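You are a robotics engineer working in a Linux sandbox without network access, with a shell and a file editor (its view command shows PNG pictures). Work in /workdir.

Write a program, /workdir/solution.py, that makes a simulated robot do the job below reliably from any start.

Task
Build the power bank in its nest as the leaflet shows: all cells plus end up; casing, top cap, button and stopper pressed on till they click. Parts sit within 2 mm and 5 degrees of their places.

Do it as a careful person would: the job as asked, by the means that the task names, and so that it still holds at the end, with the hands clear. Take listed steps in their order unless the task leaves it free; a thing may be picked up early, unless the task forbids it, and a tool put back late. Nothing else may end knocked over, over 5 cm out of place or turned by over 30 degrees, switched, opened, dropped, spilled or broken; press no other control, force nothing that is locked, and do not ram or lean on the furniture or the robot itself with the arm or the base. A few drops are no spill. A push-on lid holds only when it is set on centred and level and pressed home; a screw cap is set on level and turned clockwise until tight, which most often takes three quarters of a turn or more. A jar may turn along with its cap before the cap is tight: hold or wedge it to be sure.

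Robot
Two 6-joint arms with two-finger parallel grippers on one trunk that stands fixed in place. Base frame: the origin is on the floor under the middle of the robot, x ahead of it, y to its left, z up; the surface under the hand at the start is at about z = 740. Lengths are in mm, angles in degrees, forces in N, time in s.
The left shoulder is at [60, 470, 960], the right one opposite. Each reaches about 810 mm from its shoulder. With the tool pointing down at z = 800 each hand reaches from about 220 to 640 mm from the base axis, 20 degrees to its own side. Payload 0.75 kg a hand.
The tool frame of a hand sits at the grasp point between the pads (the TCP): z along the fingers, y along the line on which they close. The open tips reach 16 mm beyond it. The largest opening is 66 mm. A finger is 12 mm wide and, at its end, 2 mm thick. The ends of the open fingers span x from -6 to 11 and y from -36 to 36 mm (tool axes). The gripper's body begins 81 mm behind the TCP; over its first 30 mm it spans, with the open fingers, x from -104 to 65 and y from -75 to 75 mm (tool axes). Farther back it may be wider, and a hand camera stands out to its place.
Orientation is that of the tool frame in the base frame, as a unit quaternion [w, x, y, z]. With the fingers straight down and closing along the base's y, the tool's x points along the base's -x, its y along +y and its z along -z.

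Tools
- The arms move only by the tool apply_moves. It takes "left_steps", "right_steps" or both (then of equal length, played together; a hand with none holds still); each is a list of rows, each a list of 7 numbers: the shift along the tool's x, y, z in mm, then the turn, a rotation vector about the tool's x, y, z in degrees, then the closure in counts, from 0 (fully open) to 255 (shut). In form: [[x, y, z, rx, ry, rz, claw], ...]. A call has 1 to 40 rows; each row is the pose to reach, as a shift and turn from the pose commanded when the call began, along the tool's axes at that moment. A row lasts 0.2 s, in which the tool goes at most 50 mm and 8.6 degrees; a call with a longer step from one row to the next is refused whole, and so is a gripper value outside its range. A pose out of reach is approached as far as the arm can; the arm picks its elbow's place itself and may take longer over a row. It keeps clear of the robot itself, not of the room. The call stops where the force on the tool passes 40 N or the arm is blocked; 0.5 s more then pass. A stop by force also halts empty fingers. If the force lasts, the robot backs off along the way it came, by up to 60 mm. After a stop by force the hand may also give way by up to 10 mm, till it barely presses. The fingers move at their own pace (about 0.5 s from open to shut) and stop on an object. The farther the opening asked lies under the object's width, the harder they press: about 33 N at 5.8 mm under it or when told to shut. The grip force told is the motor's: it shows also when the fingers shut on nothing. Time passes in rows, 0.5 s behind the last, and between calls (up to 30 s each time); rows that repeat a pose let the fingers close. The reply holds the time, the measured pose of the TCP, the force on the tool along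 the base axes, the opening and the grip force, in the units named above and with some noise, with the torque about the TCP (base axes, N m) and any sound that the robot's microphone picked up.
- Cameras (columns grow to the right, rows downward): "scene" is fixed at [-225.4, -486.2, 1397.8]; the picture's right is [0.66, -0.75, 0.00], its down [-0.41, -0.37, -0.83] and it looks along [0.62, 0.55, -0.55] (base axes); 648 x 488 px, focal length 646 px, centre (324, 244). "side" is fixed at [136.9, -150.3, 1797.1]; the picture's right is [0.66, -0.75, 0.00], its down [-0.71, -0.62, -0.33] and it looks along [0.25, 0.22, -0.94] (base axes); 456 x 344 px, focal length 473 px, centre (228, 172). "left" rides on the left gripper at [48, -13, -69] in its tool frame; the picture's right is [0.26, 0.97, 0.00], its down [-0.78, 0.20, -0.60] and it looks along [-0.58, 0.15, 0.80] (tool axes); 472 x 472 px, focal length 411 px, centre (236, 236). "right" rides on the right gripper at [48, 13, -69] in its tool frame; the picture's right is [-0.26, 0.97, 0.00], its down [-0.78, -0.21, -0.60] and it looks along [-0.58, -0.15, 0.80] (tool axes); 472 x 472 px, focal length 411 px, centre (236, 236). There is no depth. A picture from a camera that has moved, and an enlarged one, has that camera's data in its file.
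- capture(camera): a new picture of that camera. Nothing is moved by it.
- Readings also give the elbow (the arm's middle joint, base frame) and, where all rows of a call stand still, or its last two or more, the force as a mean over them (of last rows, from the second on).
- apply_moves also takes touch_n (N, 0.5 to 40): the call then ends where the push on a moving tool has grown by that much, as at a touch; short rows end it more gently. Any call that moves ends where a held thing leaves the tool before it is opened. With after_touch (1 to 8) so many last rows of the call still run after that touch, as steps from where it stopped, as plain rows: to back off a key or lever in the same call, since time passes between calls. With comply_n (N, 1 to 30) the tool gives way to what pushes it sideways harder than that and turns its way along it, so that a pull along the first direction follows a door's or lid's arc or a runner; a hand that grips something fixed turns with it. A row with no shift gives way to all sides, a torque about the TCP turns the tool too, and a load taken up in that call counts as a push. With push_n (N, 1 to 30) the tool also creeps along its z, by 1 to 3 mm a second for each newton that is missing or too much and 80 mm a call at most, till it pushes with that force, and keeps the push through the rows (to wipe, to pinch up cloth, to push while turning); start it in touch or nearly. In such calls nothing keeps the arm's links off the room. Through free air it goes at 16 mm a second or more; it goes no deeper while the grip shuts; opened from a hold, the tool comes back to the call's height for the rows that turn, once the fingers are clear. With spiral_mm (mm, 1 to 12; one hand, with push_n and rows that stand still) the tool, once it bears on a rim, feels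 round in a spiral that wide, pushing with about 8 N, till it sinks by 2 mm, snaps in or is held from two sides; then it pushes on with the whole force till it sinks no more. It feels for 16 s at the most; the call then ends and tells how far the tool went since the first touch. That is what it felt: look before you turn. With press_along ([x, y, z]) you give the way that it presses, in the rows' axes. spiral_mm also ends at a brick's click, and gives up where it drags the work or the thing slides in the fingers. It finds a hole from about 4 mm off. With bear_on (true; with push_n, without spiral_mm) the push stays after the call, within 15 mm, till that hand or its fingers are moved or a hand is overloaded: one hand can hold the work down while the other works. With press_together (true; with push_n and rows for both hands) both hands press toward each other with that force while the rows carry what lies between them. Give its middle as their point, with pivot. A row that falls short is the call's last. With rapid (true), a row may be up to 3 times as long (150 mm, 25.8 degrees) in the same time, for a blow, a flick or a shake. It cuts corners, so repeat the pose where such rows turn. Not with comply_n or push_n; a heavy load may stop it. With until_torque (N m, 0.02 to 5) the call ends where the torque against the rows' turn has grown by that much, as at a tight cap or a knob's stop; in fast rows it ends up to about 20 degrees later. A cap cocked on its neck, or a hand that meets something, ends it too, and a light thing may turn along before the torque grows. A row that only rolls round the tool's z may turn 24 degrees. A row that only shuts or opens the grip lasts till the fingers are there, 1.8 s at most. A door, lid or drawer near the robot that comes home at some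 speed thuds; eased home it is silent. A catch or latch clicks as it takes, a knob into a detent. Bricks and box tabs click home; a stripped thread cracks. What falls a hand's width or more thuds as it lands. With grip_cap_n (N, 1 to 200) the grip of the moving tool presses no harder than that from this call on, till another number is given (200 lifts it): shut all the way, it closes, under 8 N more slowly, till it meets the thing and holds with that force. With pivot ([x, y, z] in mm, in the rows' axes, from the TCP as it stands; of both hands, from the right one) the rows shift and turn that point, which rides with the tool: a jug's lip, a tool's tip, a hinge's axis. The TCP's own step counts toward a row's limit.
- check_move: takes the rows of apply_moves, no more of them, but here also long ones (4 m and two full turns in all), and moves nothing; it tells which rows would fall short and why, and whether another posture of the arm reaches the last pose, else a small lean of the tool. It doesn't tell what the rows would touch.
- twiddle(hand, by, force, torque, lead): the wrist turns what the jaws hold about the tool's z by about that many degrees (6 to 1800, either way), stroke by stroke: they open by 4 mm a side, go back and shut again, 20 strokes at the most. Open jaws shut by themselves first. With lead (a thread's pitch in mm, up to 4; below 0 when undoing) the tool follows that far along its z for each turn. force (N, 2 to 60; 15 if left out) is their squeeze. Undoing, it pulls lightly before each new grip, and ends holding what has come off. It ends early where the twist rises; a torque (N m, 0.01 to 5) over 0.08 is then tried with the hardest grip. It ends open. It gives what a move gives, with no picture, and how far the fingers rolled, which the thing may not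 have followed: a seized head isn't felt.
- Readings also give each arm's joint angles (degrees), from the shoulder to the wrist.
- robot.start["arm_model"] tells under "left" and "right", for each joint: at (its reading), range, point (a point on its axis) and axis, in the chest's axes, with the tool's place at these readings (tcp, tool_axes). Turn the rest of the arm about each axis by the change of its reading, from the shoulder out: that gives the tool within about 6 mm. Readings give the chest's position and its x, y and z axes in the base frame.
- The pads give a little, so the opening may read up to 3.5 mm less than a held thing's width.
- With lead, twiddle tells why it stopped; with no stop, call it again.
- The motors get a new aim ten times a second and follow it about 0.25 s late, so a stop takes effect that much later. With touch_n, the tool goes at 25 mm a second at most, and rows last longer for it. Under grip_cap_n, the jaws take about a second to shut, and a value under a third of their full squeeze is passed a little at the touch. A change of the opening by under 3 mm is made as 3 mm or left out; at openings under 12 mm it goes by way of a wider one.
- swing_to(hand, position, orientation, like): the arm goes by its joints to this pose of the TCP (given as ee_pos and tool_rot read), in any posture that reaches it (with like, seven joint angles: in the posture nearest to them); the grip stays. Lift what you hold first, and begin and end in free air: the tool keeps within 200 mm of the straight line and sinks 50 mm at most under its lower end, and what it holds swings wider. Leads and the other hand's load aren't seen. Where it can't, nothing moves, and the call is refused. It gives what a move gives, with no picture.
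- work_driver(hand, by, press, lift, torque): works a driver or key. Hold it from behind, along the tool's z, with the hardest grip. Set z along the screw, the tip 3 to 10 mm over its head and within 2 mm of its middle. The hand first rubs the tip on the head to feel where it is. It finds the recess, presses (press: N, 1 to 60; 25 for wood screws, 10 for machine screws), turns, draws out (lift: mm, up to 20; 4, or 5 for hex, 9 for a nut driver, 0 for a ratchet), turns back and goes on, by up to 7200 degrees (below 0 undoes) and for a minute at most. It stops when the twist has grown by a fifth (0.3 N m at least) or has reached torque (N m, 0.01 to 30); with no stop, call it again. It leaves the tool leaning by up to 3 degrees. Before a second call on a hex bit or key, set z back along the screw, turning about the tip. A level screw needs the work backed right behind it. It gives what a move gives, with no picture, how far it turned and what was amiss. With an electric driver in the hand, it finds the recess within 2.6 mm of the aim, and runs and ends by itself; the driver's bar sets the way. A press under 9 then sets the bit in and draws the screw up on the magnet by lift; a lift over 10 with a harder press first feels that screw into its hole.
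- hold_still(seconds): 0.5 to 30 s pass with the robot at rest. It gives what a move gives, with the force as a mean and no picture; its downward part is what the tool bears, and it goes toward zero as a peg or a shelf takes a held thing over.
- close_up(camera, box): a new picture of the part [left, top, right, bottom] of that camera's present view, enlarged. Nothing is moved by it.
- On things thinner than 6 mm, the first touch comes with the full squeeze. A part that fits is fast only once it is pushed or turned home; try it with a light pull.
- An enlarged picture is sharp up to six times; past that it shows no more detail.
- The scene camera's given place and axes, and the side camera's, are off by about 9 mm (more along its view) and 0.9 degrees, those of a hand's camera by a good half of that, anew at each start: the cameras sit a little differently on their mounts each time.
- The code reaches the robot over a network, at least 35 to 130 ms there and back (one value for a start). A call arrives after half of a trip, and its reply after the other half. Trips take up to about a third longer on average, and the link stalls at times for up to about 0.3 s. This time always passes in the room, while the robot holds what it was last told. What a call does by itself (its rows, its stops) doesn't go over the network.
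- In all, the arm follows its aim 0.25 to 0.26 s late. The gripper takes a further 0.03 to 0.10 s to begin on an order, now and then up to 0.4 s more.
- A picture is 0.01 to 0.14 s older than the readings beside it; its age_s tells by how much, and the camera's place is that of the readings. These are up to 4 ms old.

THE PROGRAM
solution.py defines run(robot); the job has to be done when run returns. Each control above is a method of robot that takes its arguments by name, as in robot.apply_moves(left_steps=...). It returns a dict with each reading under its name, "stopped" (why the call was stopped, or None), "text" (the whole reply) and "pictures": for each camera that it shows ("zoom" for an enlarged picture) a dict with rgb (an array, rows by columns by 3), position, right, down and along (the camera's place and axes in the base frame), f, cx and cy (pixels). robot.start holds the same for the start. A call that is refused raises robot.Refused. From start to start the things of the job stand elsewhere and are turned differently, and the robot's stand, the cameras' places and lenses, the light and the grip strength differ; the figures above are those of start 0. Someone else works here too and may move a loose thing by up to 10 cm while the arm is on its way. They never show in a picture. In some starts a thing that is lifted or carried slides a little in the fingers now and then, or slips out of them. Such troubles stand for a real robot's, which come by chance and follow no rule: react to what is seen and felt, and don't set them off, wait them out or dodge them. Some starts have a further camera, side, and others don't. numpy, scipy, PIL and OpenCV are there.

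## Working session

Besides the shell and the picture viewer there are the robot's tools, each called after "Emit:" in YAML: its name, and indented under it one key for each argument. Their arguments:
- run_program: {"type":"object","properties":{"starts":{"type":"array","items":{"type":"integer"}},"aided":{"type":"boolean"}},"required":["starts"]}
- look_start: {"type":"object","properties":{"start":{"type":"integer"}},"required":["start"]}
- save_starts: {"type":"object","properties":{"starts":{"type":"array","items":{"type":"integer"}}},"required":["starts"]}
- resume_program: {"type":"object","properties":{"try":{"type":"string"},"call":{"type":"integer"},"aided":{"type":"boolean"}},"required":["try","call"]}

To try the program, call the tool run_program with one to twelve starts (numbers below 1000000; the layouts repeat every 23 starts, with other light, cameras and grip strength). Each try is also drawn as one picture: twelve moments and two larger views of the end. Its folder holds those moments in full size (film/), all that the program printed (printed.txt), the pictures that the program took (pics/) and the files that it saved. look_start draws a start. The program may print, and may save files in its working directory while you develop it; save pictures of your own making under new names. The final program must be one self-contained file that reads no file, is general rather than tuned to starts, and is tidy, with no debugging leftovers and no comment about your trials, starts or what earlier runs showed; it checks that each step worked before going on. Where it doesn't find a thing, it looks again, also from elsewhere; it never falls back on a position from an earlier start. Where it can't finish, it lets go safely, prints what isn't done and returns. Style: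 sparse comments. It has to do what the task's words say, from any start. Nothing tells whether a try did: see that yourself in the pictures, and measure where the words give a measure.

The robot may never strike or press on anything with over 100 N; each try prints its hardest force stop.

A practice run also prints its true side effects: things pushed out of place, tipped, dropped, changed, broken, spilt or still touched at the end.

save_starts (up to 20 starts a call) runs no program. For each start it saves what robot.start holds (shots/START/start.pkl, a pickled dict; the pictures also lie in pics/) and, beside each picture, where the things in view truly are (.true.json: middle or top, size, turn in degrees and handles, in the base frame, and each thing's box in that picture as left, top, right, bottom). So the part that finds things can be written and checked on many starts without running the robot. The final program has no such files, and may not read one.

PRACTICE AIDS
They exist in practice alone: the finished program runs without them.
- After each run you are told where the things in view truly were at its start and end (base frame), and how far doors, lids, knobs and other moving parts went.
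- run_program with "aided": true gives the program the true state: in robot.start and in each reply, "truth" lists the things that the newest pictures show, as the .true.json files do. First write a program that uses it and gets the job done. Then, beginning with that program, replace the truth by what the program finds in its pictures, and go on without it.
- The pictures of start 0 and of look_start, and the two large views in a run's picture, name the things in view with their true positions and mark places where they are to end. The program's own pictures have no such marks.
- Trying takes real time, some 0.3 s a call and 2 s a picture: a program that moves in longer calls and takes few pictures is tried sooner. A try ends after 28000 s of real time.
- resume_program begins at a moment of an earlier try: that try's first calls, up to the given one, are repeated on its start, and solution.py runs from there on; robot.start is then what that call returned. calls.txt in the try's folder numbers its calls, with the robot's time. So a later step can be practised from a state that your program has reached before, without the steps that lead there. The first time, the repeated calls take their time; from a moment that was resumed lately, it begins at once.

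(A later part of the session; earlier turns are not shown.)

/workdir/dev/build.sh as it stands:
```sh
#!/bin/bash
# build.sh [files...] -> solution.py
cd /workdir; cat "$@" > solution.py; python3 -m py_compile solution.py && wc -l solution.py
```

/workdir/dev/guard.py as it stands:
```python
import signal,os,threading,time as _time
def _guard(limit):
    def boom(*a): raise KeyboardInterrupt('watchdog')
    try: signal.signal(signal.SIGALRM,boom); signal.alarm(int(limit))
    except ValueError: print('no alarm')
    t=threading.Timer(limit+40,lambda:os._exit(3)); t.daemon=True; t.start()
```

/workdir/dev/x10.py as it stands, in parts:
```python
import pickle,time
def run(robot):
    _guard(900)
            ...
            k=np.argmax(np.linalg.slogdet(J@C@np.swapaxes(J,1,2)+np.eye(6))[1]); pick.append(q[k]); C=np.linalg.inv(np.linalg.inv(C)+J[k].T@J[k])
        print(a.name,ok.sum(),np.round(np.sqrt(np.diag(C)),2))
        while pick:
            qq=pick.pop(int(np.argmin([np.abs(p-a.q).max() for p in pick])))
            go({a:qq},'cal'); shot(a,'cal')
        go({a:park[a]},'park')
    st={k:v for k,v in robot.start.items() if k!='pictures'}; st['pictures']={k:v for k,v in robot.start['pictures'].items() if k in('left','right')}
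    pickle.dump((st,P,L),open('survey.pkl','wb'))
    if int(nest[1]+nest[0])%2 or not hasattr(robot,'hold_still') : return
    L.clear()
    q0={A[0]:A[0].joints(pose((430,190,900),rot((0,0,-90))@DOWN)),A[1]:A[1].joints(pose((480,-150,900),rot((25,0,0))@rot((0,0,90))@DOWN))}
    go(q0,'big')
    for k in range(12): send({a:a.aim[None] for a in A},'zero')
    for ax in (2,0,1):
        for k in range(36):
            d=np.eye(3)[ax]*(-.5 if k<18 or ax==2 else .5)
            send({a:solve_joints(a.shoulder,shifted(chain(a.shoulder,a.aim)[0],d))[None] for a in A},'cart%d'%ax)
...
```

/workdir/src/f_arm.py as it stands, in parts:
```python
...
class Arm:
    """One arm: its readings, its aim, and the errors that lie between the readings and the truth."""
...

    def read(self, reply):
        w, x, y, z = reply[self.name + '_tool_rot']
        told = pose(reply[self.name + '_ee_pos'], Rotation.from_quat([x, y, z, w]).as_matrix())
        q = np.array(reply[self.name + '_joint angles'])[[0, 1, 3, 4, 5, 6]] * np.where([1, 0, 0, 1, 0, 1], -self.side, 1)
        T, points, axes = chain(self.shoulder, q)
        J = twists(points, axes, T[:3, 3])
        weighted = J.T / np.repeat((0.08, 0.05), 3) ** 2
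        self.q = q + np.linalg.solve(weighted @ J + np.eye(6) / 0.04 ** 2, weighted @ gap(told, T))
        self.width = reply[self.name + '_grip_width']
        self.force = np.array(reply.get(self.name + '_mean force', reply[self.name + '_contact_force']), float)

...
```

Emit:
run_program:
  starts: [0,1,2,3,4,5,6,7,8,9,10,11]
  aided: true

```text
start 0: the program crashed; ended at 4 s after 3 calls; force stops 0; side effects: none; picture: runs/015_start0/film.png
truly, at the start (base frame, mm): bottom cap middle [312.0, 188.0, 745.0], turned 135.0 degrees; green contact plate middle [348.0, 373.0, 754.0], turned -95.0 degrees; black cell holder middle [489.0, 134.0, 746.0], turned -93.0 degrees; round cell middle [357.0, 90.0, 772.0], turned -38.0 degrees; round cell middle [359.0, 39.0, 772.0], turned 143.0 degrees; round cell middle [610.0, -209.0, 772.0], turned 160.0 degrees; round cell middle [578.0, -189.0, 749.0], turned 90.0 degrees; round cell middle [458.0, -224.0, 778.0], turned -61.0 degrees; orange cell holder middle [299.0, 420.0, 754.0], turned -107.0 degrees; red contact plate middle [458.0, -145.0, 754.0], turned -90.0 degrees; control board middle [402.0, -145.0, 758.0], turned -90.0 degrees; outer casing middle [576.0, 405.0, 759.0], turned 47.0 degrees; top cap middle [478.0, -329.0, 745.0], turned 23.0 degrees; power button middle [342.0, -45.0, 752.0], turned 80.0 degrees; dust stopper middle [390.0, -272.0, 746.0], turned -174.0 degrees; cell mat middle [400.0, -145.0, 750.0], turned -90.0 degrees
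truly, at the end (base frame, mm): bottom cap middle [312.0, 188.0, 745.0], turned 135.0 degrees; green contact plate middle [348.0, 373.0, 754.0], turned -95.0 degrees; black cell holder middle [489.0, 134.0, 746.0], turned -93.0 degrees; round cell middle [357.0, 90.0, 772.0], turned -38.0 degrees; round cell middle [359.0, 39.0, 772.0], turned 143.0 degrees; round cell middle [610.0, -209.0, 772.0], turned 160.0 degrees; round cell middle [578.0, -189.0, 749.0], turned 90.0 degrees; round cell middle [458.0, -224.0, 778.0], turned -61.0 degrees; orange cell holder middle [299.0, 420.0, 754.0], turned -107.0 degrees; red contact plate middle [458.0, -145.0, 754.0], turned -90.0 degrees; control board middle [402.0, -145.0, 758.0], turned -90.0 degrees; outer casing middle [576.0, 405.0, 759.0], turned 47.0 degrees; top cap middle [478.0, -329.0, 745.0], turned 23.0 degrees; power button middle [342.0, -45.0, 752.0], turned 80.0 degrees; dust stopper middle [390.0, -272.0, 746.0], turned -174.0 degrees; cell mat middle [400.0, -145.0, 750.0], turned -90.0 degrees
Traceback (most recent call last):
  File "solution.py", line 659, in run
    for a in A: shot(a,'survey')
                ~~~~^^^^^^^^^^^^
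  File "solution.py", line 650, in shot
    for b in A: b.read(r)
                ~~~~~~^^^
  File "solution.py", line 552, in read
    w, x, y, z = reply[self.name + '_tool_rot']
                 ~~~~~^^^^^^^^^^^^^^^^^^^^^^^^^
KeyError: 'left_tool_rot'

start 1: the program crashed; ended at 4 s after 3 calls; force stops 0; side effects: none; picture: runs/015_start1/film.png
truly, at the start (base frame, mm): bottom cap middle [421.0, 68.0, 749.0], turned -130.0 degrees; green contact plate middle [382.0, 386.0, 754.0], turned -109.0 degrees; black cell holder middle [548.0, 175.0, 746.0], turned 156.0 degrees; round cell middle [324.0, 196.0, 772.0], turned -10.0 degrees; round cell middle [551.0, -117.0, 778.0], turned -89.0 degrees; round cell middle [641.0, -199.0, 772.0], turned -81.0 degrees; round cell middle [552.0, -197.0, 778.0], turned -89.0 degrees; round cell middle [479.0, -233.0, 778.0], turned 64.0 degrees; orange cell holder middle [520.0, 284.0, 754.0], turned -32.0 degrees; red contact plate middle [488.0, -158.0, 754.0], turned -89.0 degrees; control board middle [432.0, -159.0, 758.0], turned -89.0 degrees; outer casing middle [564.0, 416.0, 759.0], turned 164.0 degrees; top cap middle [474.0, -19.0, 745.0], turned -4.0 degrees; power button middle [332.0, 77.0, 746.0], turned -132.0 degrees; dust stopper middle [498.0, 58.0, 756.0], turned -126.0 degrees; narrow parts mat middle [440.0, 366.0, 746.0], turned -109.0 degrees
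truly, at the end (base frame, mm): bottom cap middle [421.0, 68.0, 749.0], turned -130.0 degrees; green contact plate middle [382.0, 386.0, 754.0], turned -109.0 degrees; black cell holder middle [548.0, 175.0, 746.0], turned 156.0 degrees; round cell middle [324.0, 196.0, 772.0], turned -10.0 degrees; round cell middle [551.0, -117.0, 778.0], turned -89.0 degrees; round cell middle [641.0, -199.0, 772.0], turned -81.0 degrees; round cell middle [552.0, -197.0, 778.0], turned -89.0 degrees; round cell middle [479.0, -233.0, 778.0], turned 64.0 degrees; orange cell holder middle [520.0, 284.0, 754.0], turned -32.0 degrees; red contact plate middle [488.0, -158.0, 754.0], turned -89.0 degrees; control board middle [432.0, -159.0, 758.0], turned -89.0 degrees; outer casing middle [564.0, 416.0, 759.0], turned 164.0 degrees; top cap middle [474.0, -19.0, 745.0], turned -4.0 degrees; dust stopper middle [498.0, 58.0, 756.0], turned -126.0 degrees; cell mat middle [430.0, -159.0, 750.0], turned -89.0 degrees; narrow parts mat middle [440.0, 366.0, 746.0], turned -109.0 degrees
Traceback (most recent call last):
  File "solution.py", line 659, in run
    for a in A: shot(a,'survey')
                ~~~~^^^^^^^^^^^^
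  File "solution.py", line 650, in shot
    for b in A: b.read(r)
                ~~~~~~^^^
  File "solution.py", line 552, in read
    w, x, y, z = reply[self.name + '_tool_rot']
                 ~~~~~^^^^^^^^^^^^^^^^^^^^^^^^^
KeyError: 'left_tool_rot'

start 2: the program crashed; ended at 4 s after 3 calls; force stops 0; side effects: none; picture: runs/015_start2/film.png
truly, at the start (base frame, mm): bottom cap middle [306.0, 341.0, 751.0], turned -91.0 degrees; green contact plate middle [363.0, 340.0, 754.0], turned -91.0 degrees; black cell holder middle [334.0, 163.0, 746.0], turned 147.0 degrees; round cell middle [584.0, 62.0, 772.0], turned 164.0 degrees; round cell middle [543.0, -112.0, 778.0], turned -146.0 degrees; round cell middle [550.0, -150.0, 778.0], turned 144.0 degrees; round cell middle [487.0, -235.0, 778.0], turned -95.0 degrees; round cell middle [504.0, -295.0, 772.0], turned -93.0 degrees; orange cell holder middle [517.0, 336.0, 754.0], turned -132.0 degrees; red contact plate middle [508.0, -145.0, 754.0], turned -90.0 degrees; control board middle [452.0, -145.0, 758.0], turned -90.0 degrees; outer casing middle [516.0, 198.0, 754.0], turned -3.0 degrees; top cap middle [343.0, 69.0, 745.0], turned -3.0 degrees; power button middle [312.0, -206.0, 752.0], turned -48.0 degrees; dust stopper middle [551.0, 104.0, 746.0], turned 86.0 degrees; cell mat middle [450.0, -145.0, 750.0], turned -90.0 degrees
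truly, at the end (base frame, mm): bottom cap middle [306.0, 341.0, 751.0], turned -91.0 degrees; green contact plate middle [363.0, 340.0, 754.0], turned -91.0 degrees; black cell holder middle [334.0, 163.0, 746.0], turned 147.0 degrees; round cell middle [584.0, 62.0, 772.0], turned 164.0 degrees; round cell middle [543.0, -112.0, 778.0], turned -146.0 degrees; round cell middle [550.0, -150.0, 778.0], turned 144.0 degrees; round cell middle [487.0, -235.0, 778.0], turned -95.0 degrees; round cell middle [504.0, -295.0, 772.0], turned -93.0 degrees; orange cell holder middle [517.0, 336.0, 754.0], turned -132.0 degrees; red contact plate middle [508.0, -145.0, 754.0], turned -90.0 degrees; control board middle [452.0, -145.0, 758.0], turned -90.0 degrees; outer casing middle [516.0, 198.0, 754.0], turned -3.0 degrees; top cap middle [343.0, 69.0, 745.0], turned -3.0 degrees; power button middle [312.0, -206.0, 752.0], turned -48.0 degrees; dust stopper middle [551.0, 104.0, 746.0], turned 86.0 degrees; cell mat middle [450.0, -145.0, 750.0], turned -90.0 degrees
Traceback (most recent call last):
  File "solution.py", line 659, in run
    for a in A: shot(a,'survey')
                ~~~~^^^^^^^^^^^^
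  File "solution.py", line 650, in shot
    for b in A: b.read(r)
                ~~~~~~^^^
  File "solution.py", line 552, in read
    w, x, y, z = reply[self.name + '_tool_rot']
                 ~~~~~^^^^^^^^^^^^^^^^^^^^^^^^^
KeyError: 'left_tool_rot'

start 3: the program crashed; ended at 5 s after 3 calls; force stops 0; side effects: none; picture: runs/015_start3/film.png
truly, at the start (base frame, mm): bottom cap middle [336.0, 118.0, 745.0], turned 103.0 degrees; green contact plate middle [393.0, 302.0, 754.0], turned -89.0 degrees; black cell holder middle [470.0, 335.0, 752.0], turned 95.0 degrees; round cell middle [332.0, 24.0, 772.0], turned -109.0 degrees; round cell middle [566.0, -83.0, 778.0], turned -88.0 degrees; round cell middle [647.0, -192.0, 772.0], turned -102.0 degrees; round cell middle [562.0, -264.0, 772.0], turned -143.0 degrees; round cell middle [497.0, -283.0, 772.0], turned -74.0 degrees; orange cell holder middle [415.0, 54.0, 748.0], turned -72.0 degrees; red contact plate middle [503.0, -125.0, 754.0], turned -88.0 degrees; control board middle [447.0, -128.0, 758.0], turned -88.0 degrees; outer casing middle [323.0, 277.0, 760.0], turned 105.0 degrees; top cap middle [387.0, -30.0, 751.0], turned -180.0 degrees; power button middle [448.0, -216.0, 752.0], turned -30.0 degrees; dust stopper middle [313.0, -289.0, 746.0], turned 78.0 degrees; cell mat middle [445.0, -128.0, 750.0], turned -88.0 degrees
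truly, at the end (base frame, mm): bottom cap middle [336.0, 118.0, 745.0], turned 103.0 degrees; green contact plate middle [393.0, 302.0, 754.0], turned -89.0 degrees; black cell holder middle [470.0, 335.0, 752.0], turned 95.0 degrees; round cell middle [332.0, 24.0, 772.0], turned -109.0 degrees; round cell middle [566.0, -83.0, 778.0], turned -88.0 degrees; round cell middle [647.0, -192.0, 772.0], turned -102.0 degrees; round cell middle [562.0, -264.0, 772.0], turned -143.0 degrees; round cell middle [497.0, -283.0, 772.0], turned -74.0 degrees; orange cell holder middle [415.0, 54.0, 748.0], turned -72.0 degrees; red contact plate middle [503.0, -125.0, 754.0], turned -88.0 degrees; control board middle [447.0, -128.0, 758.0], turned -88.0 degrees; outer casing middle [323.0, 277.0, 760.0], turned 105.0 degrees; top cap middle [387.0, -30.0, 751.0], turned -180.0 degrees; power button middle [448.0, -216.0, 752.0], turned -30.0 degrees; cell mat middle [445.0, -128.0, 750.0], turned -88.0 degrees; narrow parts mat middle [454.0, 303.0, 746.0], turned -89.0 degrees
Traceback (most recent call last):
  File "solution.py", line 659, in run
    for a in A: shot(a,'survey')
                ~~~~^^^^^^^^^^^^
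  File "solution.py", line 650, in shot
    for b in A: b.read(r)
                ~~~~~~^^^
  File "solution.py", line 552, in read
    w, x, y, z = reply[self.name + '_tool_rot']
                 ~~~~~^^^^^^^^^^^^^^^^^^^^^^^^^
KeyError: 'left_tool_rot'

start 4: the program crashed; ended at 5 s after 3 calls; force stops 0; side effects: none; picture: runs/015_start4/film.png
truly, at the start (base frame, mm): bottom cap middle [336.0, 87.0, 745.0], turned -168.0 degrees; green contact plate middle [375.0, 368.0, 754.0], turned -98.0 degrees; black cell holder middle [442.0, 425.0, 752.0], turned 105.0 degrees; round cell middle [409.0, -7.0, 772.0], turned 137.0 degrees; round cell middle [341.0, -91.0, 778.0], turned -52.0 degrees; round cell middle [381.0, -149.0, 778.0], turned 52.0 degrees; round cell middle [684.0, -183.0, 772.0], turned -124.0 degrees; round cell middle [323.0, -280.0, 749.0], turned 174.0 degrees; orange cell holder middle [425.0, 193.0, 748.0], turned -92.0 degrees; red contact plate middle [489.0, -160.0, 754.0], turned -95.0 degrees; control board middle [433.0, -154.0, 758.0], turned -95.0 degrees; outer casing middle [549.0, 416.0, 760.0], turned -82.0 degrees; top cap middle [449.0, -294.0, 749.0], turned 98.0 degrees; power button middle [553.0, 45.0, 746.0], turned 89.0 degrees; dust stopper middle [614.0, -307.0, 746.0], turned 161.0 degrees; cell mat middle [431.0, -154.0, 750.0], turned -95.0 degrees
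truly, at the end (base frame, mm): bottom cap middle [336.0, 87.0, 745.0], turned -168.0 degrees; green contact plate middle [375.0, 368.0, 754.0], turned -98.0 degrees; black cell holder middle [442.0, 425.0, 752.0], turned 105.0 degrees; round cell middle [409.0, -7.0, 772.0], turned 137.0 degrees; round cell middle [341.0, -91.0, 778.0], turned -52.0 degrees; round cell middle [381.0, -149.0, 778.0], turned 52.0 degrees; round cell middle [684.0, -183.0, 772.0], turned -124.0 degrees; round cell middle [323.0, -280.0, 749.0], turned 174.0 degrees; orange cell holder middle [425.0, 193.0, 748.0], turned -92.0 degrees; red contact plate middle [489.0, -160.0, 754.0], turned -95.0 degrees; control board middle [433.0, -154.0, 758.0], turned -95.0 degrees; outer casing middle [549.0, 416.0, 760.0], turned -82.0 degrees; top cap middle [449.0, -294.0, 749.0], turned 98.0 degrees; power button middle [553.0, 45.0, 746.0], turned 89.0 degrees; dust stopper middle [614.0, -307.0, 746.0], turned 161.0 degrees; cell mat middle [431.0, -154.0, 750.0], turned -95.0 degrees
Traceback (most recent call last):
  File "solution.py", line 659, in run
    for a in A: shot(a,'survey')
                ~~~~^^^^^^^^^^^^
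  File "solution.py", line 650, in shot
    for b in A: b.read(r)
                ~~~~~~^^^
  File "solution.py", line 552, in read
    w, x, y, z = reply[self.name + '_tool_rot']
                 ~~~~~^^^^^^^^^^^^^^^^^^^^^^^^^
KeyError: 'left_tool_rot'

start 5: the program crashed; ended at 5 s after 3 calls; force stops 0; side effects: none; picture: runs/015_start5/film.png
truly, at the start (base frame, mm): bottom cap middle [404.0, 218.0, 745.0], turned -2.0 degrees; green contact plate middle [379.0, 350.0, 754.0], turned -96.0 degrees; black cell holder middle [364.0, 69.0, 746.0], turned -74.0 degrees; round cell middle [584.0, 18.0, 772.0], turned -91.0 degrees; round cell middle [552.0, -129.0, 778.0], turned -93.0 degrees; round cell middle [550.0, -169.0, 778.0], turned -93.0 degrees; round cell middle [619.0, -179.0, 772.0], turned -35.0 degrees; round cell middle [338.0, -239.0, 778.0], turned 150.0 degrees; orange cell holder middle [541.0, 163.0, 751.0], turned 4.0 degrees; red contact plate middle [486.0, -166.0, 754.0], turned -93.0 degrees; control board middle [430.0, -163.0, 758.0], turned -93.0 degrees; outer casing middle [609.0, 363.0, 759.0], turned -34.0 degrees; top cap middle [374.0, -65.0, 751.0], turned 159.0 degrees; power button middle [496.0, -49.0, 746.0], turned -8.0 degrees; dust stopper middle [485.0, 73.0, 756.0], turned 91.0 degrees; narrow parts mat middle [440.0, 344.0, 746.0], turned -96.0 degrees
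truly, at the end (base frame, mm): bottom cap middle [404.0, 218.0, 745.0], turned -2.0 degrees; green contact plate middle [379.0, 350.0, 754.0], turned -96.0 degrees; black cell holder middle [364.0, 69.0, 746.0], turned -74.0 degrees; round cell middle [584.0, 18.0, 772.0], turned -91.0 degrees; round cell middle [552.0, -129.0, 778.0], turned -93.0 degrees; round cell middle [550.0, -169.0, 778.0], turned -93.0 degrees; round cell middle [619.0, -179.0, 772.0], turned -35.0 degrees; round cell middle [338.0, -239.0, 778.0], turned 150.0 degrees; orange cell holder middle [541.0, 163.0, 751.0], turned 4.0 degrees; red contact plate middle [486.0, -166.0, 754.0], turned -93.0 degrees; control board middle [430.0, -163.0, 758.0], turned -93.0 degrees; outer casing middle [609.0, 363.0, 759.0], turned -34.0 degrees; top cap middle [374.0, -65.0, 751.0], turned 159.0 degrees; power button middle [496.0, -49.0, 746.0], turned -8.0 degrees; dust stopper middle [485.0, 73.0, 756.0], turned 91.0 degrees; cell mat middle [428.0, -163.0, 750.0], turned -93.0 degrees
Traceback (most recent call last):
  File "solution.py", line 659, in run
    for a in A: shot(a,'survey')
                ~~~~^^^^^^^^^^^^
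  File "solution.py", line 650, in shot
    for b in A: b.read(r)
                ~~~~~~^^^
  File "solution.py", line 552, in read
    w, x, y, z = reply[self.name + '_tool_rot']
                 ~~~~~^^^^^^^^^^^^^^^^^^^^^^^^^
KeyError: 'left_tool_rot'

start 6: the program crashed; ended at 4 s after 3 calls; force stops 0; side effects: none; picture: runs/015_start6/film.png
truly, at the start (base frame, mm): bottom cap middle [391.0, 209.0, 749.0], turned -15.0 degrees; green contact plate middle [405.0, 303.0, 754.0], turned -90.0 degrees; black cell holder middle [460.0, 303.0, 752.0], turned -90.0 degrees; round cell middle [486.0, 193.0, 772.0], turned 124.0 degrees; round cell middle [472.0, 126.0, 772.0], turned -38.0 degrees; round cell middle [640.0, -38.0, 772.0], turned 83.0 degrees; round cell middle [519.0, -126.0, 778.0], turned 145.0 degrees; round cell middle [513.0, -306.0, 778.0], turned -142.0 degrees; orange cell holder middle [568.0, 242.0, 754.0], turned -72.0 degrees; red contact plate middle [543.0, -209.0, 754.0], turned -93.0 degrees; control board middle [487.0, -207.0, 758.0], turned -93.0 degrees; outer casing middle [411.0, 396.0, 759.0], turned 12.0 degrees; top cap middle [482.0, 25.0, 748.0], turned -113.0 degrees; power button middle [569.0, -282.0, 752.0], turned 98.0 degrees; dust stopper middle [568.0, 113.0, 745.0], turned 177.0 degrees; cell mat middle [485.0, -206.0, 750.0], turned -93.0 degrees
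truly, at the end (base frame, mm): bottom cap middle [391.0, 209.0, 749.0], turned -15.0 degrees; green contact plate middle [405.0, 303.0, 754.0], turned -90.0 degrees; black cell holder middle [460.0, 303.0, 752.0], turned -90.0 degrees; round cell middle [472.0, 126.0, 772.0], turned -38.0 degrees; round cell middle [640.0, -38.0, 772.0], turned 83.0 degrees; round cell middle [519.0, -126.0, 778.0], turned 145.0 degrees; round cell middle [513.0, -306.0, 778.0], turned -142.0 degrees; orange cell holder middle [568.0, 242.0, 754.0], turned -72.0 degrees; red contact plate middle [543.0, -209.0, 754.0], turned -93.0 degrees; control board middle [487.0, -207.0, 758.0], turned -93.0 degrees; outer casing middle [411.0, 396.0, 759.0], turned 12.0 degrees; top cap middle [482.0, 25.0, 748.0], turned -113.0 degrees; power button middle [569.0, -282.0, 752.0], turned 98.0 degrees; dust stopper middle [568.0, 113.0, 745.0], turned 177.0 degrees; cell mat middle [485.0, -206.0, 750.0], turned -93.0 degrees; narrow parts mat middle [466.0, 303.0, 746.0], turned -90.0 degrees
Traceback (most recent call last):
  File "solution.py", line 659, in run
    for a in A: shot(a,'survey')
                ~~~~^^^^^^^^^^^^
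  File "solution.py", line 650, in shot
    for b in A: b.read(r)
                ~~~~~~^^^
  File "solution.py", line 552, in read
    w, x, y, z = reply[self.name + '_tool_rot']
                 ~~~~~^^^^^^^^^^^^^^^^^^^^^^^^^
KeyError: 'left_tool_rot'

start 7: the program crashed; ended at 4 s after 3 calls; force stops 0; side effects: none; picture: runs/015_start7/film.png
truly, at the start (base frame, mm): bottom cap middle [307.0, 217.0, 745.0], turned 97.0 degrees; green contact plate middle [339.0, 365.0, 754.0], turned -90.0 degrees; black cell holder middle [323.0, 76.0, 746.0], turned 23.0 degrees; round cell middle [460.0, 252.0, 772.0], turned 151.0 degrees; round cell middle [570.0, -63.0, 770.0], turned 175.0 degrees; round cell middle [522.0, -95.0, 778.0], turned -90.0 degrees; round cell middle [311.0, -136.0, 778.0], turned 111.0 degrees; round cell middle [605.0, -125.0, 772.0], turned 23.0 degrees; orange cell holder middle [377.0, 244.0, 751.0], turned -78.0 degrees; red contact plate middle [458.0, -95.0, 754.0], turned -90.0 degrees; control board middle [402.0, -95.0, 758.0], turned -90.0 degrees; outer casing middle [526.0, 163.0, 754.0], turned -90.0 degrees; top cap middle [517.0, -277.0, 745.0], turned 34.0 degrees; power button middle [336.0, 19.0, 746.0], turned 112.0 degrees; dust stopper middle [514.0, 35.0, 746.0], turned -82.0 degrees; cell mat middle [400.0, -95.0, 750.0], turned -90.0 degrees
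truly, at the end (base frame, mm): bottom cap middle [307.0, 217.0, 745.0], turned 97.0 degrees; green contact plate middle [339.0, 365.0, 754.0], turned -90.0 degrees; black cell holder middle [323.0, 76.0, 746.0], turned 23.0 degrees; round cell middle [460.0, 252.0, 772.0], turned 151.0 degrees; round cell middle [570.0, -63.0, 770.0], turned 175.0 degrees; round cell middle [522.0, -95.0, 778.0], turned -90.0 degrees; round cell middle [311.0, -136.0, 778.0], turned 111.0 degrees; round cell middle [605.0, -125.0, 772.0], turned 23.0 degrees; orange cell holder middle [377.0, 244.0, 751.0], turned -78.0 degrees; red contact plate middle [458.0, -95.0, 754.0], turned -90.0 degrees; control board middle [402.0, -95.0, 758.0], turned -90.0 degrees; outer casing middle [526.0, 163.0, 754.0], turned -90.0 degrees; top cap middle [517.0, -277.0, 745.0], turned 34.0 degrees; power button middle [336.0, 19.0, 746.0], turned 112.0 degrees; dust stopper middle [514.0, 35.0, 746.0], turned -82.0 degrees; cell mat middle [400.0, -95.0, 750.0], turned -90.0 degrees
Traceback (most recent call last):
  File "solution.py", line 659, in run
    for a in A: shot(a,'survey')
                ~~~~^^^^^^^^^^^^
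  File "solution.py", line 650, in shot
    for b in A: b.read(r)
                ~~~~~~^^^
  File "solution.py", line 552, in read
    w, x, y, z = reply[self.name + '_tool_rot']
                 ~~~~~^^^^^^^^^^^^^^^^^^^^^^^^^
KeyError: 'left_tool_rot'

start 8: the program crashed; ended at 5 s after 3 calls; force stops 0; side effects: none; picture: runs/015_start8/film.png
truly, at the start (base frame, mm): bottom cap middle [485.0, 199.0, 751.0], turned 95.0 degrees; green contact plate middle [386.0, 221.0, 754.0], turned -90.0 degrees; black cell holder middle [412.0, 97.0, 749.0], turned -78.0 degrees; round cell middle [557.0, -81.0, 749.0], turned -90.0 degrees; round cell middle [552.0, -123.0, 778.0], turned -74.0 degrees; round cell middle [578.0, -220.0, 778.0], turned -87.0 degrees; round cell middle [732.0, -272.0, 772.0], turned 114.0 degrees; round cell middle [332.0, -330.0, 778.0], turned 157.0 degrees; orange cell holder middle [397.0, -35.0, 748.0], turned -141.0 degrees; red contact plate middle [514.0, -224.0, 754.0], turned -87.0 degrees; control board middle [458.0, -227.0, 758.0], turned -87.0 degrees; outer casing middle [634.0, 295.0, 758.0], turned -14.0 degrees; top cap middle [384.0, -282.0, 751.0], turned 91.0 degrees; dust stopper middle [582.0, -43.0, 746.0], turned 73.0 degrees; cell mat middle [456.0, -227.0, 750.0], turned -87.0 degrees; narrow parts mat middle [447.0, 221.0, 746.0], turned -90.0 degrees
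truly, at the end (base frame, mm): bottom cap middle [485.0, 199.0, 751.0], turned 95.0 degrees; green contact plate middle [386.0, 221.0, 754.0], turned -90.0 degrees; black cell holder middle [412.0, 97.0, 749.0], turned -78.0 degrees; round cell middle [557.0, -81.0, 749.0], turned -90.0 degrees; round cell middle [552.0, -123.0, 778.0], turned -74.0 degrees; round cell middle [578.0, -220.0, 778.0], turned -87.0 degrees; round cell middle [732.0, -272.0, 772.0], turned 114.0 degrees; round cell middle [332.0, -330.0, 778.0], turned 157.0 degrees; orange cell holder middle [397.0, -35.0, 748.0], turned -141.0 degrees; red contact plate middle [514.0, -224.0, 754.0], turned -87.0 degrees; control board middle [458.0, -227.0, 758.0], turned -87.0 degrees; outer casing middle [634.0, 295.0, 758.0], turned -14.0 degrees; top cap middle [384.0, -282.0, 751.0], turned 91.0 degrees; dust stopper middle [582.0, -43.0, 746.0], turned 73.0 degrees; cell mat middle [456.0, -227.0, 750.0], turned -87.0 degrees; leaflet middle [719.0, -25.0, 873.0], turned -90.0 degrees
Traceback (most recent call last):
  File "solution.py", line 659, in run
    for a in A: shot(a,'survey')
                ~~~~^^^^^^^^^^^^
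  File "solution.py", line 650, in shot
    for b in A: b.read(r)
                ~~~~~~^^^
  File "solution.py", line 552, in read
    w, x, y, z = reply[self.name + '_tool_rot']
                 ~~~~~^^^^^^^^^^^^^^^^^^^^^^^^^
KeyError: 'left_tool_rot'

start 9: the program crashed; ended at 5 s after 3 calls; force stops 0; side effects: none; picture: runs/015_start9/film.png
truly, at the start (base frame, mm): bottom cap middle [304.0, 333.0, 751.0], turned -102.0 degrees; green contact plate middle [365.0, 245.0, 754.0], turned -92.0 degrees; black cell holder middle [416.0, 33.0, 746.0], turned -81.0 degrees; round cell middle [356.0, -24.0, 772.0], turned -93.0 degrees; round cell middle [360.0, -108.0, 772.0], turned 84.0 degrees; round cell middle [572.0, -245.0, 778.0], turned -90.0 degrees; round cell middle [696.0, -271.0, 772.0], turned -42.0 degrees; round cell middle [366.0, -395.0, 772.0], turned 105.0 degrees; orange cell holder middle [590.0, 302.0, 752.0], turned -179.0 degrees; red contact plate middle [508.0, -245.0, 754.0], turned -90.0 degrees; control board middle [452.0, -245.0, 758.0], turned -90.0 degrees; outer casing middle [580.0, 12.0, 754.0], turned -97.0 degrees; top cap middle [380.0, -283.0, 751.0], turned -105.0 degrees; power button middle [634.0, -268.0, 746.0], turned -70.0 degrees; dust stopper middle [441.0, -407.0, 746.0], turned -111.0 degrees; narrow parts mat middle [426.0, 243.0, 746.0], turned -92.0 degrees
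truly, at the end (base frame, mm): bottom cap middle [304.0, 333.0, 751.0], turned -102.0 degrees; green contact plate middle [365.0, 245.0, 754.0], turned -92.0 degrees; black cell holder middle [416.0, 33.0, 746.0], turned -81.0 degrees; round cell middle [356.0, -24.0, 772.0], turned -93.0 degrees; round cell middle [360.0, -108.0, 772.0], turned 84.0 degrees; round cell middle [572.0, -245.0, 778.0], turned -90.0 degrees; round cell middle [696.0, -271.0, 772.0], turned -42.0 degrees; round cell middle [366.0, -395.0, 772.0], turned 105.0 degrees; orange cell holder middle [590.0, 302.0, 752.0], turned -179.0 degrees; red contact plate middle [508.0, -245.0, 754.0], turned -90.0 degrees; control board middle [452.0, -245.0, 758.0], turned -90.0 degrees; outer casing middle [580.0, 12.0, 754.0], turned -97.0 degrees; top cap middle [380.0, -283.0, 751.0], turned -105.0 degrees; power button middle [634.0, -268.0, 746.0], turned -70.0 degrees; dust stopper middle [441.0, -407.0, 746.0], turned -111.0 degrees; cell mat middle [450.0, -245.0, 750.0], turned -90.0 degrees
Traceback (most recent call last):
  File "solution.py", line 659, in run
    for a in A: shot(a,'survey')
                ~~~~^^^^^^^^^^^^
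  File "solution.py", line 650, in shot
    for b in A: b.read(r)
                ~~~~~~^^^
  File "solution.py", line 552, in read
    w, x, y, z = reply[self.name + '_tool_rot']
                 ~~~~~^^^^^^^^^^^^^^^^^^^^^^^^^
KeyError: 'left_tool_rot'

start 10: the program crashed; ended at 4 s after 3 calls; force stops 0; side effects: none; picture: runs/015_start10/film.png
truly, at the start (base frame, mm): bottom cap middle [366.0, 459.0, 749.0], turned -20.0 degrees; green contact plate middle [383.0, 364.0, 754.0], turned -95.0 degrees; black cell holder middle [556.0, 291.0, 752.0], turned -78.0 degrees; round cell middle [585.0, -20.0, 772.0], turned 80.0 degrees; round cell middle [572.0, -105.0, 778.0], turned -90.0 degrees; round cell middle [334.0, -143.0, 778.0], turned -147.0 degrees; round cell middle [572.0, -185.0, 778.0], turned -90.0 degrees; round cell middle [620.0, -137.0, 772.0], turned -72.0 degrees; orange cell holder middle [354.0, 200.0, 748.0], turned 122.0 degrees; red contact plate middle [508.0, -145.0, 754.0], turned -90.0 degrees; control board middle [452.0, -145.0, 758.0], turned -90.0 degrees; outer casing middle [492.0, 181.0, 758.0], turned -7.0 degrees; top cap middle [371.0, 29.0, 745.0], turned 171.0 degrees; power button middle [410.0, 83.0, 746.0], turned -158.0 degrees; dust stopper middle [554.0, 101.0, 746.0], turned -130.0 degrees; narrow parts mat middle [443.0, 359.0, 746.0], turned -95.0 degrees
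truly, at the end (base frame, mm): bottom cap middle [366.0, 459.0, 749.0], turned -20.0 degrees; green contact plate middle [383.0, 364.0, 754.0], turned -95.0 degrees; black cell holder middle [556.0, 291.0, 752.0], turned -78.0 degrees; round cell middle [585.0, -20.0, 772.0], turned 80.0 degrees; round cell middle [572.0, -105.0, 778.0], turned -90.0 degrees; round cell middle [334.0, -143.0, 778.0], turned -147.0 degrees; round cell middle [572.0, -185.0, 778.0], turned -90.0 degrees; round cell middle [620.0, -137.0, 772.0], turned -72.0 degrees; orange cell holder middle [354.0, 200.0, 748.0], turned 122.0 degrees; red contact plate middle [508.0, -145.0, 754.0], turned -90.0 degrees; control board middle [452.0, -145.0, 758.0], turned -90.0 degrees; outer casing middle [492.0, 181.0, 758.0], turned -7.0 degrees; top cap middle [371.0, 29.0, 745.0], turned 171.0 degrees; power button middle [410.0, 83.0, 746.0], turned -158.0 degrees; dust stopper middle [554.0, 101.0, 746.0], turned -130.0 degrees; cell mat middle [450.0, -145.0, 750.0], turned -90.0 degrees
Traceback (most recent call last):
  File "solution.py", line 659, in run
    for a in A: shot(a,'survey')
                ~~~~^^^^^^^^^^^^
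  File "solution.py", line 650, in shot
    for b in A: b.read(r)
                ~~~~~~^^^
  File "solution.py", line 552, in read
    w, x, y, z = reply[self.name + '_tool_rot']
                 ~~~~~^^^^^^^^^^^^^^^^^^^^^^^^^
KeyError: 'left_tool_rot'

start 11: the program crashed; ended at 5 s after 3 calls; force stops 0; side effects: none; picture: runs/015_start11/film.png
truly, at the start (base frame, mm): bottom cap middle [495.0, 174.0, 750.0], turned -44.0 degrees; green contact plate middle [366.0, 330.0, 754.0], turned -94.0 degrees; black cell holder middle [317.0, 364.0, 752.0], turned 77.0 degrees; round cell middle [578.0, 88.0, 772.0], turned -162.0 degrees; round cell middle [328.0, -54.0, 778.0], turned 11.0 degrees; round cell middle [547.0, -127.0, 778.0], turned -91.0 degrees; round cell middle [621.0, -165.0, 772.0], turned 15.0 degrees; round cell middle [464.0, -226.0, 778.0], turned 158.0 degrees; orange cell holder middle [500.0, 371.0, 754.0], turned -79.0 degrees; red contact plate middle [483.0, -126.0, 754.0], turned -91.0 degrees; control board middle [427.0, -125.0, 758.0], turned -91.0 degrees; outer casing middle [668.0, 400.0, 754.0], turned -7.0 degrees; top cap middle [368.0, -55.0, 751.0], turned 87.0 degrees; power button middle [483.0, 45.0, 756.0], turned -166.0 degrees; dust stopper middle [284.0, 75.0, 746.0], turned 37.0 degrees; narrow parts mat middle [427.0, 326.0, 746.0], turned -94.0 degrees
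truly, at the end (base frame, mm): bottom cap middle [495.0, 174.0, 750.0], turned -44.0 degrees; green contact plate middle [366.0, 330.0, 754.0], turned -94.0 degrees; black cell holder middle [317.0, 364.0, 752.0], turned 77.0 degrees; round cell middle [578.0, 88.0, 772.0], turned -162.0 degrees; round cell middle [328.0, -54.0, 778.0], turned 11.0 degrees; round cell middle [547.0, -127.0, 778.0], turned -91.0 degrees; round cell middle [621.0, -165.0, 772.0], turned 15.0 degrees; round cell middle [464.0, -226.0, 778.0], turned 158.0 degrees; orange cell holder middle [500.0, 371.0, 754.0], turned -79.0 degrees; red contact plate middle [483.0, -126.0, 754.0], turned -91.0 degrees; control board middle [427.0, -125.0, 758.0], turned -91.0 degrees; outer casing middle [668.0, 400.0, 754.0], turned -7.0 degrees; top cap middle [368.0, -55.0, 751.0], turned 87.0 degrees; dust stopper middle [284.0, 75.0, 746.0], turned 37.0 degrees; cell mat middle [425.0, -125.0, 750.0], turned -91.0 degrees; narrow parts mat middle [427.0, 326.0, 746.0], turned -94.0 degrees
Traceback (most recent call last):
  File "solution.py", line 659, in run
    for a in A: shot(a,'survey')
                ~~~~^^^^^^^^^^^^
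  File "solution.py", line 650, in shot
    for b in A: b.read(r)
                ~~~~~~^^^
  File "solution.py", line 552, in read
    w, x, y, z = reply[self.name + '_tool_rot']
                 ~~~~~^^^^^^^^^^^^^^^^^^^^^^^^^
KeyError: 'left_tool_rot'
```

```bash
cd /workdir
python3 - <<'E'
import re
s=open('/workdir/src/f_arm.py').read()
s=s.replace("""    def read(self, reply):
""","""    def read(self, reply):
        if self.name + '_tool_rot' not in reply:
            return
""")
open('/workdir/src/f_arm.py','w').write(s)
s=open('/workdir/dev/x10.py').read()
s=s.replace("if int(nest[1]+nest[0])%2 or not hasattr(robot,'hold_still') : return","if not SYSID: return").replace("import pickle,time","import pickle,time\nSYSID=True")
open('/workdir/dev/x10.py','w').write(s)
E
dev/build.sh src/[a-f]_*.py dev/guard.py dev/x10.py && export OMP_NUM_THREADS=1 OPENBLAS_NUM_THREADS=1 && timeout 100 python3 dev/dry.py
```

```text
699 solution.py
left 890 [0.53 0.38 0.17 0.04 0.1  0.69 1.63 1.58 1.62 0.23 0.2  0.49 0.86 0.83
 0.69 0.13 0.4  0.54]
right 343 [0.54 0.5  0.22 0.05 0.1  0.71 2.22 1.79 2.04 0.29 0.24 0.49 0.92 0.88
 0.82 0.13 0.41 0.54]
dry ok: calls 235 sim s 217 pictures 22
```

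Emit:
run_program:
  starts: [0,1]
  aided: true

```text
start 0: the program ran to its end; ended at 238 s after 257 calls; force stops 0; side effects: none; picture: runs/016_start0/film.png
truly, at the start (base frame, mm): bottom cap middle [312.0, 188.0, 745.0], turned 135.0 degrees; green contact plate middle [348.0, 373.0, 754.0], turned -95.0 degrees; black cell holder middle [489.0, 134.0, 746.0], turned -93.0 degrees; round cell middle [357.0, 90.0, 772.0], turned -38.0 degrees; round cell middle [359.0, 39.0, 772.0], turned 143.0 degrees; round cell middle [610.0, -209.0, 772.0], turned 160.0 degrees; round cell middle [578.0, -189.0, 749.0], turned 90.0 degrees; round cell middle [458.0, -224.0, 778.0], turned -61.0 degrees; orange cell holder middle [299.0, 420.0, 754.0], turned -107.0 degrees; red contact plate middle [458.0, -145.0, 754.0], turned -90.0 degrees; control board middle [402.0, -145.0, 758.0], turned -90.0 degrees; outer casing middle [576.0, 405.0, 759.0], turned 47.0 degrees; top cap middle [478.0, -329.0, 745.0], turned 23.0 degrees; power button middle [342.0, -45.0, 752.0], turned 80.0 degrees; dust stopper middle [390.0, -272.0, 746.0], turned -174.0 degrees; cell mat middle [400.0, -145.0, 750.0], turned -90.0 degrees
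truly, at the end (base frame, mm): bottom cap middle [312.0, 188.0, 745.0], turned 135.0 degrees; green contact plate middle [348.0, 373.0, 754.0], turned -95.0 degrees; black cell holder middle [489.0, 134.0, 746.0], turned -93.0 degrees; round cell middle [357.0, 90.0, 772.0], turned -38.0 degrees; round cell middle [359.0, 39.0, 772.0], turned 143.0 degrees; round cell middle [610.0, -209.0, 772.0], turned 160.0 degrees; round cell middle [578.0, -189.0, 749.0], turned 90.0 degrees; round cell middle [458.0, -224.0, 778.0], turned -61.0 degrees; orange cell holder middle [299.0, 420.0, 754.0], turned -107.0 degrees; red contact plate middle [458.0, -145.0, 754.0], turned -90.0 degrees; control board middle [402.0, -145.0, 758.0], turned -90.0 degrees; outer casing middle [576.0, 405.0, 759.0], turned 47.0 degrees; top cap middle [478.0, -329.0, 745.0], turned 23.0 degrees; power button middle [342.0, -45.0, 752.0], turned 80.0 degrees; dust stopper middle [390.0, -272.0, 746.0], turned -174.0 degrees; cell mat middle [400.0, -145.0, 750.0], turned -90.0 degrees
left 1067 [0.53 0.36 0.16 0.05 0.09 0.69 1.61 1.34 1.5  0.23 0.18 0.49 0.88 0.84
 0.65 0.13 0.4  0.53]
right 479 [0.54 0.47 0.19 0.04 0.1  0.7  2.14 1.56 1.86 0.28 0.22 0.49 0.9  0.84
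 0.79 0.13 0.41 0.54]

start 1: the program ran to its end; ended at 239 s after 257 calls; force stops 0; side effects: none; picture: runs/016_start1/film.png
truly, at the start (base frame, mm): bottom cap middle [421.0, 68.0, 749.0], turned -130.0 degrees; green contact plate middle [382.0, 386.0, 754.0], turned -109.0 degrees; black cell holder middle [548.0, 175.0, 746.0], turned 156.0 degrees; round cell middle [324.0, 196.0, 772.0], turned -10.0 degrees; round cell middle [551.0, -117.0, 778.0], turned -89.0 degrees; round cell middle [641.0, -199.0, 772.0], turned -81.0 degrees; round cell middle [552.0, -197.0, 778.0], turned -89.0 degrees; round cell middle [479.0, -233.0, 778.0], turned 64.0 degrees; orange cell holder middle [520.0, 284.0, 754.0], turned -32.0 degrees; red contact plate middle [488.0, -158.0, 754.0], turned -89.0 degrees; control board middle [432.0, -159.0, 758.0], turned -89.0 degrees; outer casing middle [564.0, 416.0, 759.0], turned 164.0 degrees; top cap middle [474.0, -19.0, 745.0], turned -4.0 degrees; power button middle [332.0, 77.0, 746.0], turned -132.0 degrees; dust stopper middle [498.0, 58.0, 756.0], turned -126.0 degrees; narrow parts mat middle [440.0, 366.0, 746.0], turned -109.0 degrees
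truly, at the end (base frame, mm): bottom cap middle [421.0, 68.0, 749.0], turned -130.0 degrees; green contact plate middle [382.0, 386.0, 754.0], turned -109.0 degrees; black cell holder middle [548.0, 175.0, 746.0], turned 156.0 degrees; round cell middle [324.0, 196.0, 772.0], turned -10.0 degrees; round cell middle [551.0, -117.0, 778.0], turned -89.0 degrees; round cell middle [641.0, -199.0, 772.0], turned -81.0 degrees; round cell middle [552.0, -197.0, 778.0], turned -89.0 degrees; round cell middle [479.0, -233.0, 778.0], turned 64.0 degrees; orange cell holder middle [520.0, 284.0, 754.0], turned -32.0 degrees; red contact plate middle [488.0, -158.0, 754.0], turned -89.0 degrees; control board middle [432.0, -159.0, 758.0], turned -89.0 degrees; outer casing middle [564.0, 416.0, 759.0], turned 164.0 degrees; top cap middle [474.0, -19.0, 745.0], turned -4.0 degrees; power button middle [332.0, 77.0, 746.0], turned -132.0 degrees; dust stopper middle [498.0, 58.0, 756.0], turned -126.0 degrees; cell mat middle [430.0, -159.0, 750.0], turned -89.0 degrees
left 903 [0.53 0.38 0.16 0.05 0.1  0.69 1.68 1.51 1.6  0.23 0.2  0.49 0.87 0.83
 0.69 0.13 0.4  0.53]
right 447 [0.55 0.48 0.16 0.05 0.09 0.71 2.29 1.72 1.78 0.31 0.24 0.49 0.93 0.84
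 0.91 0.13 0.41 0.54]
```

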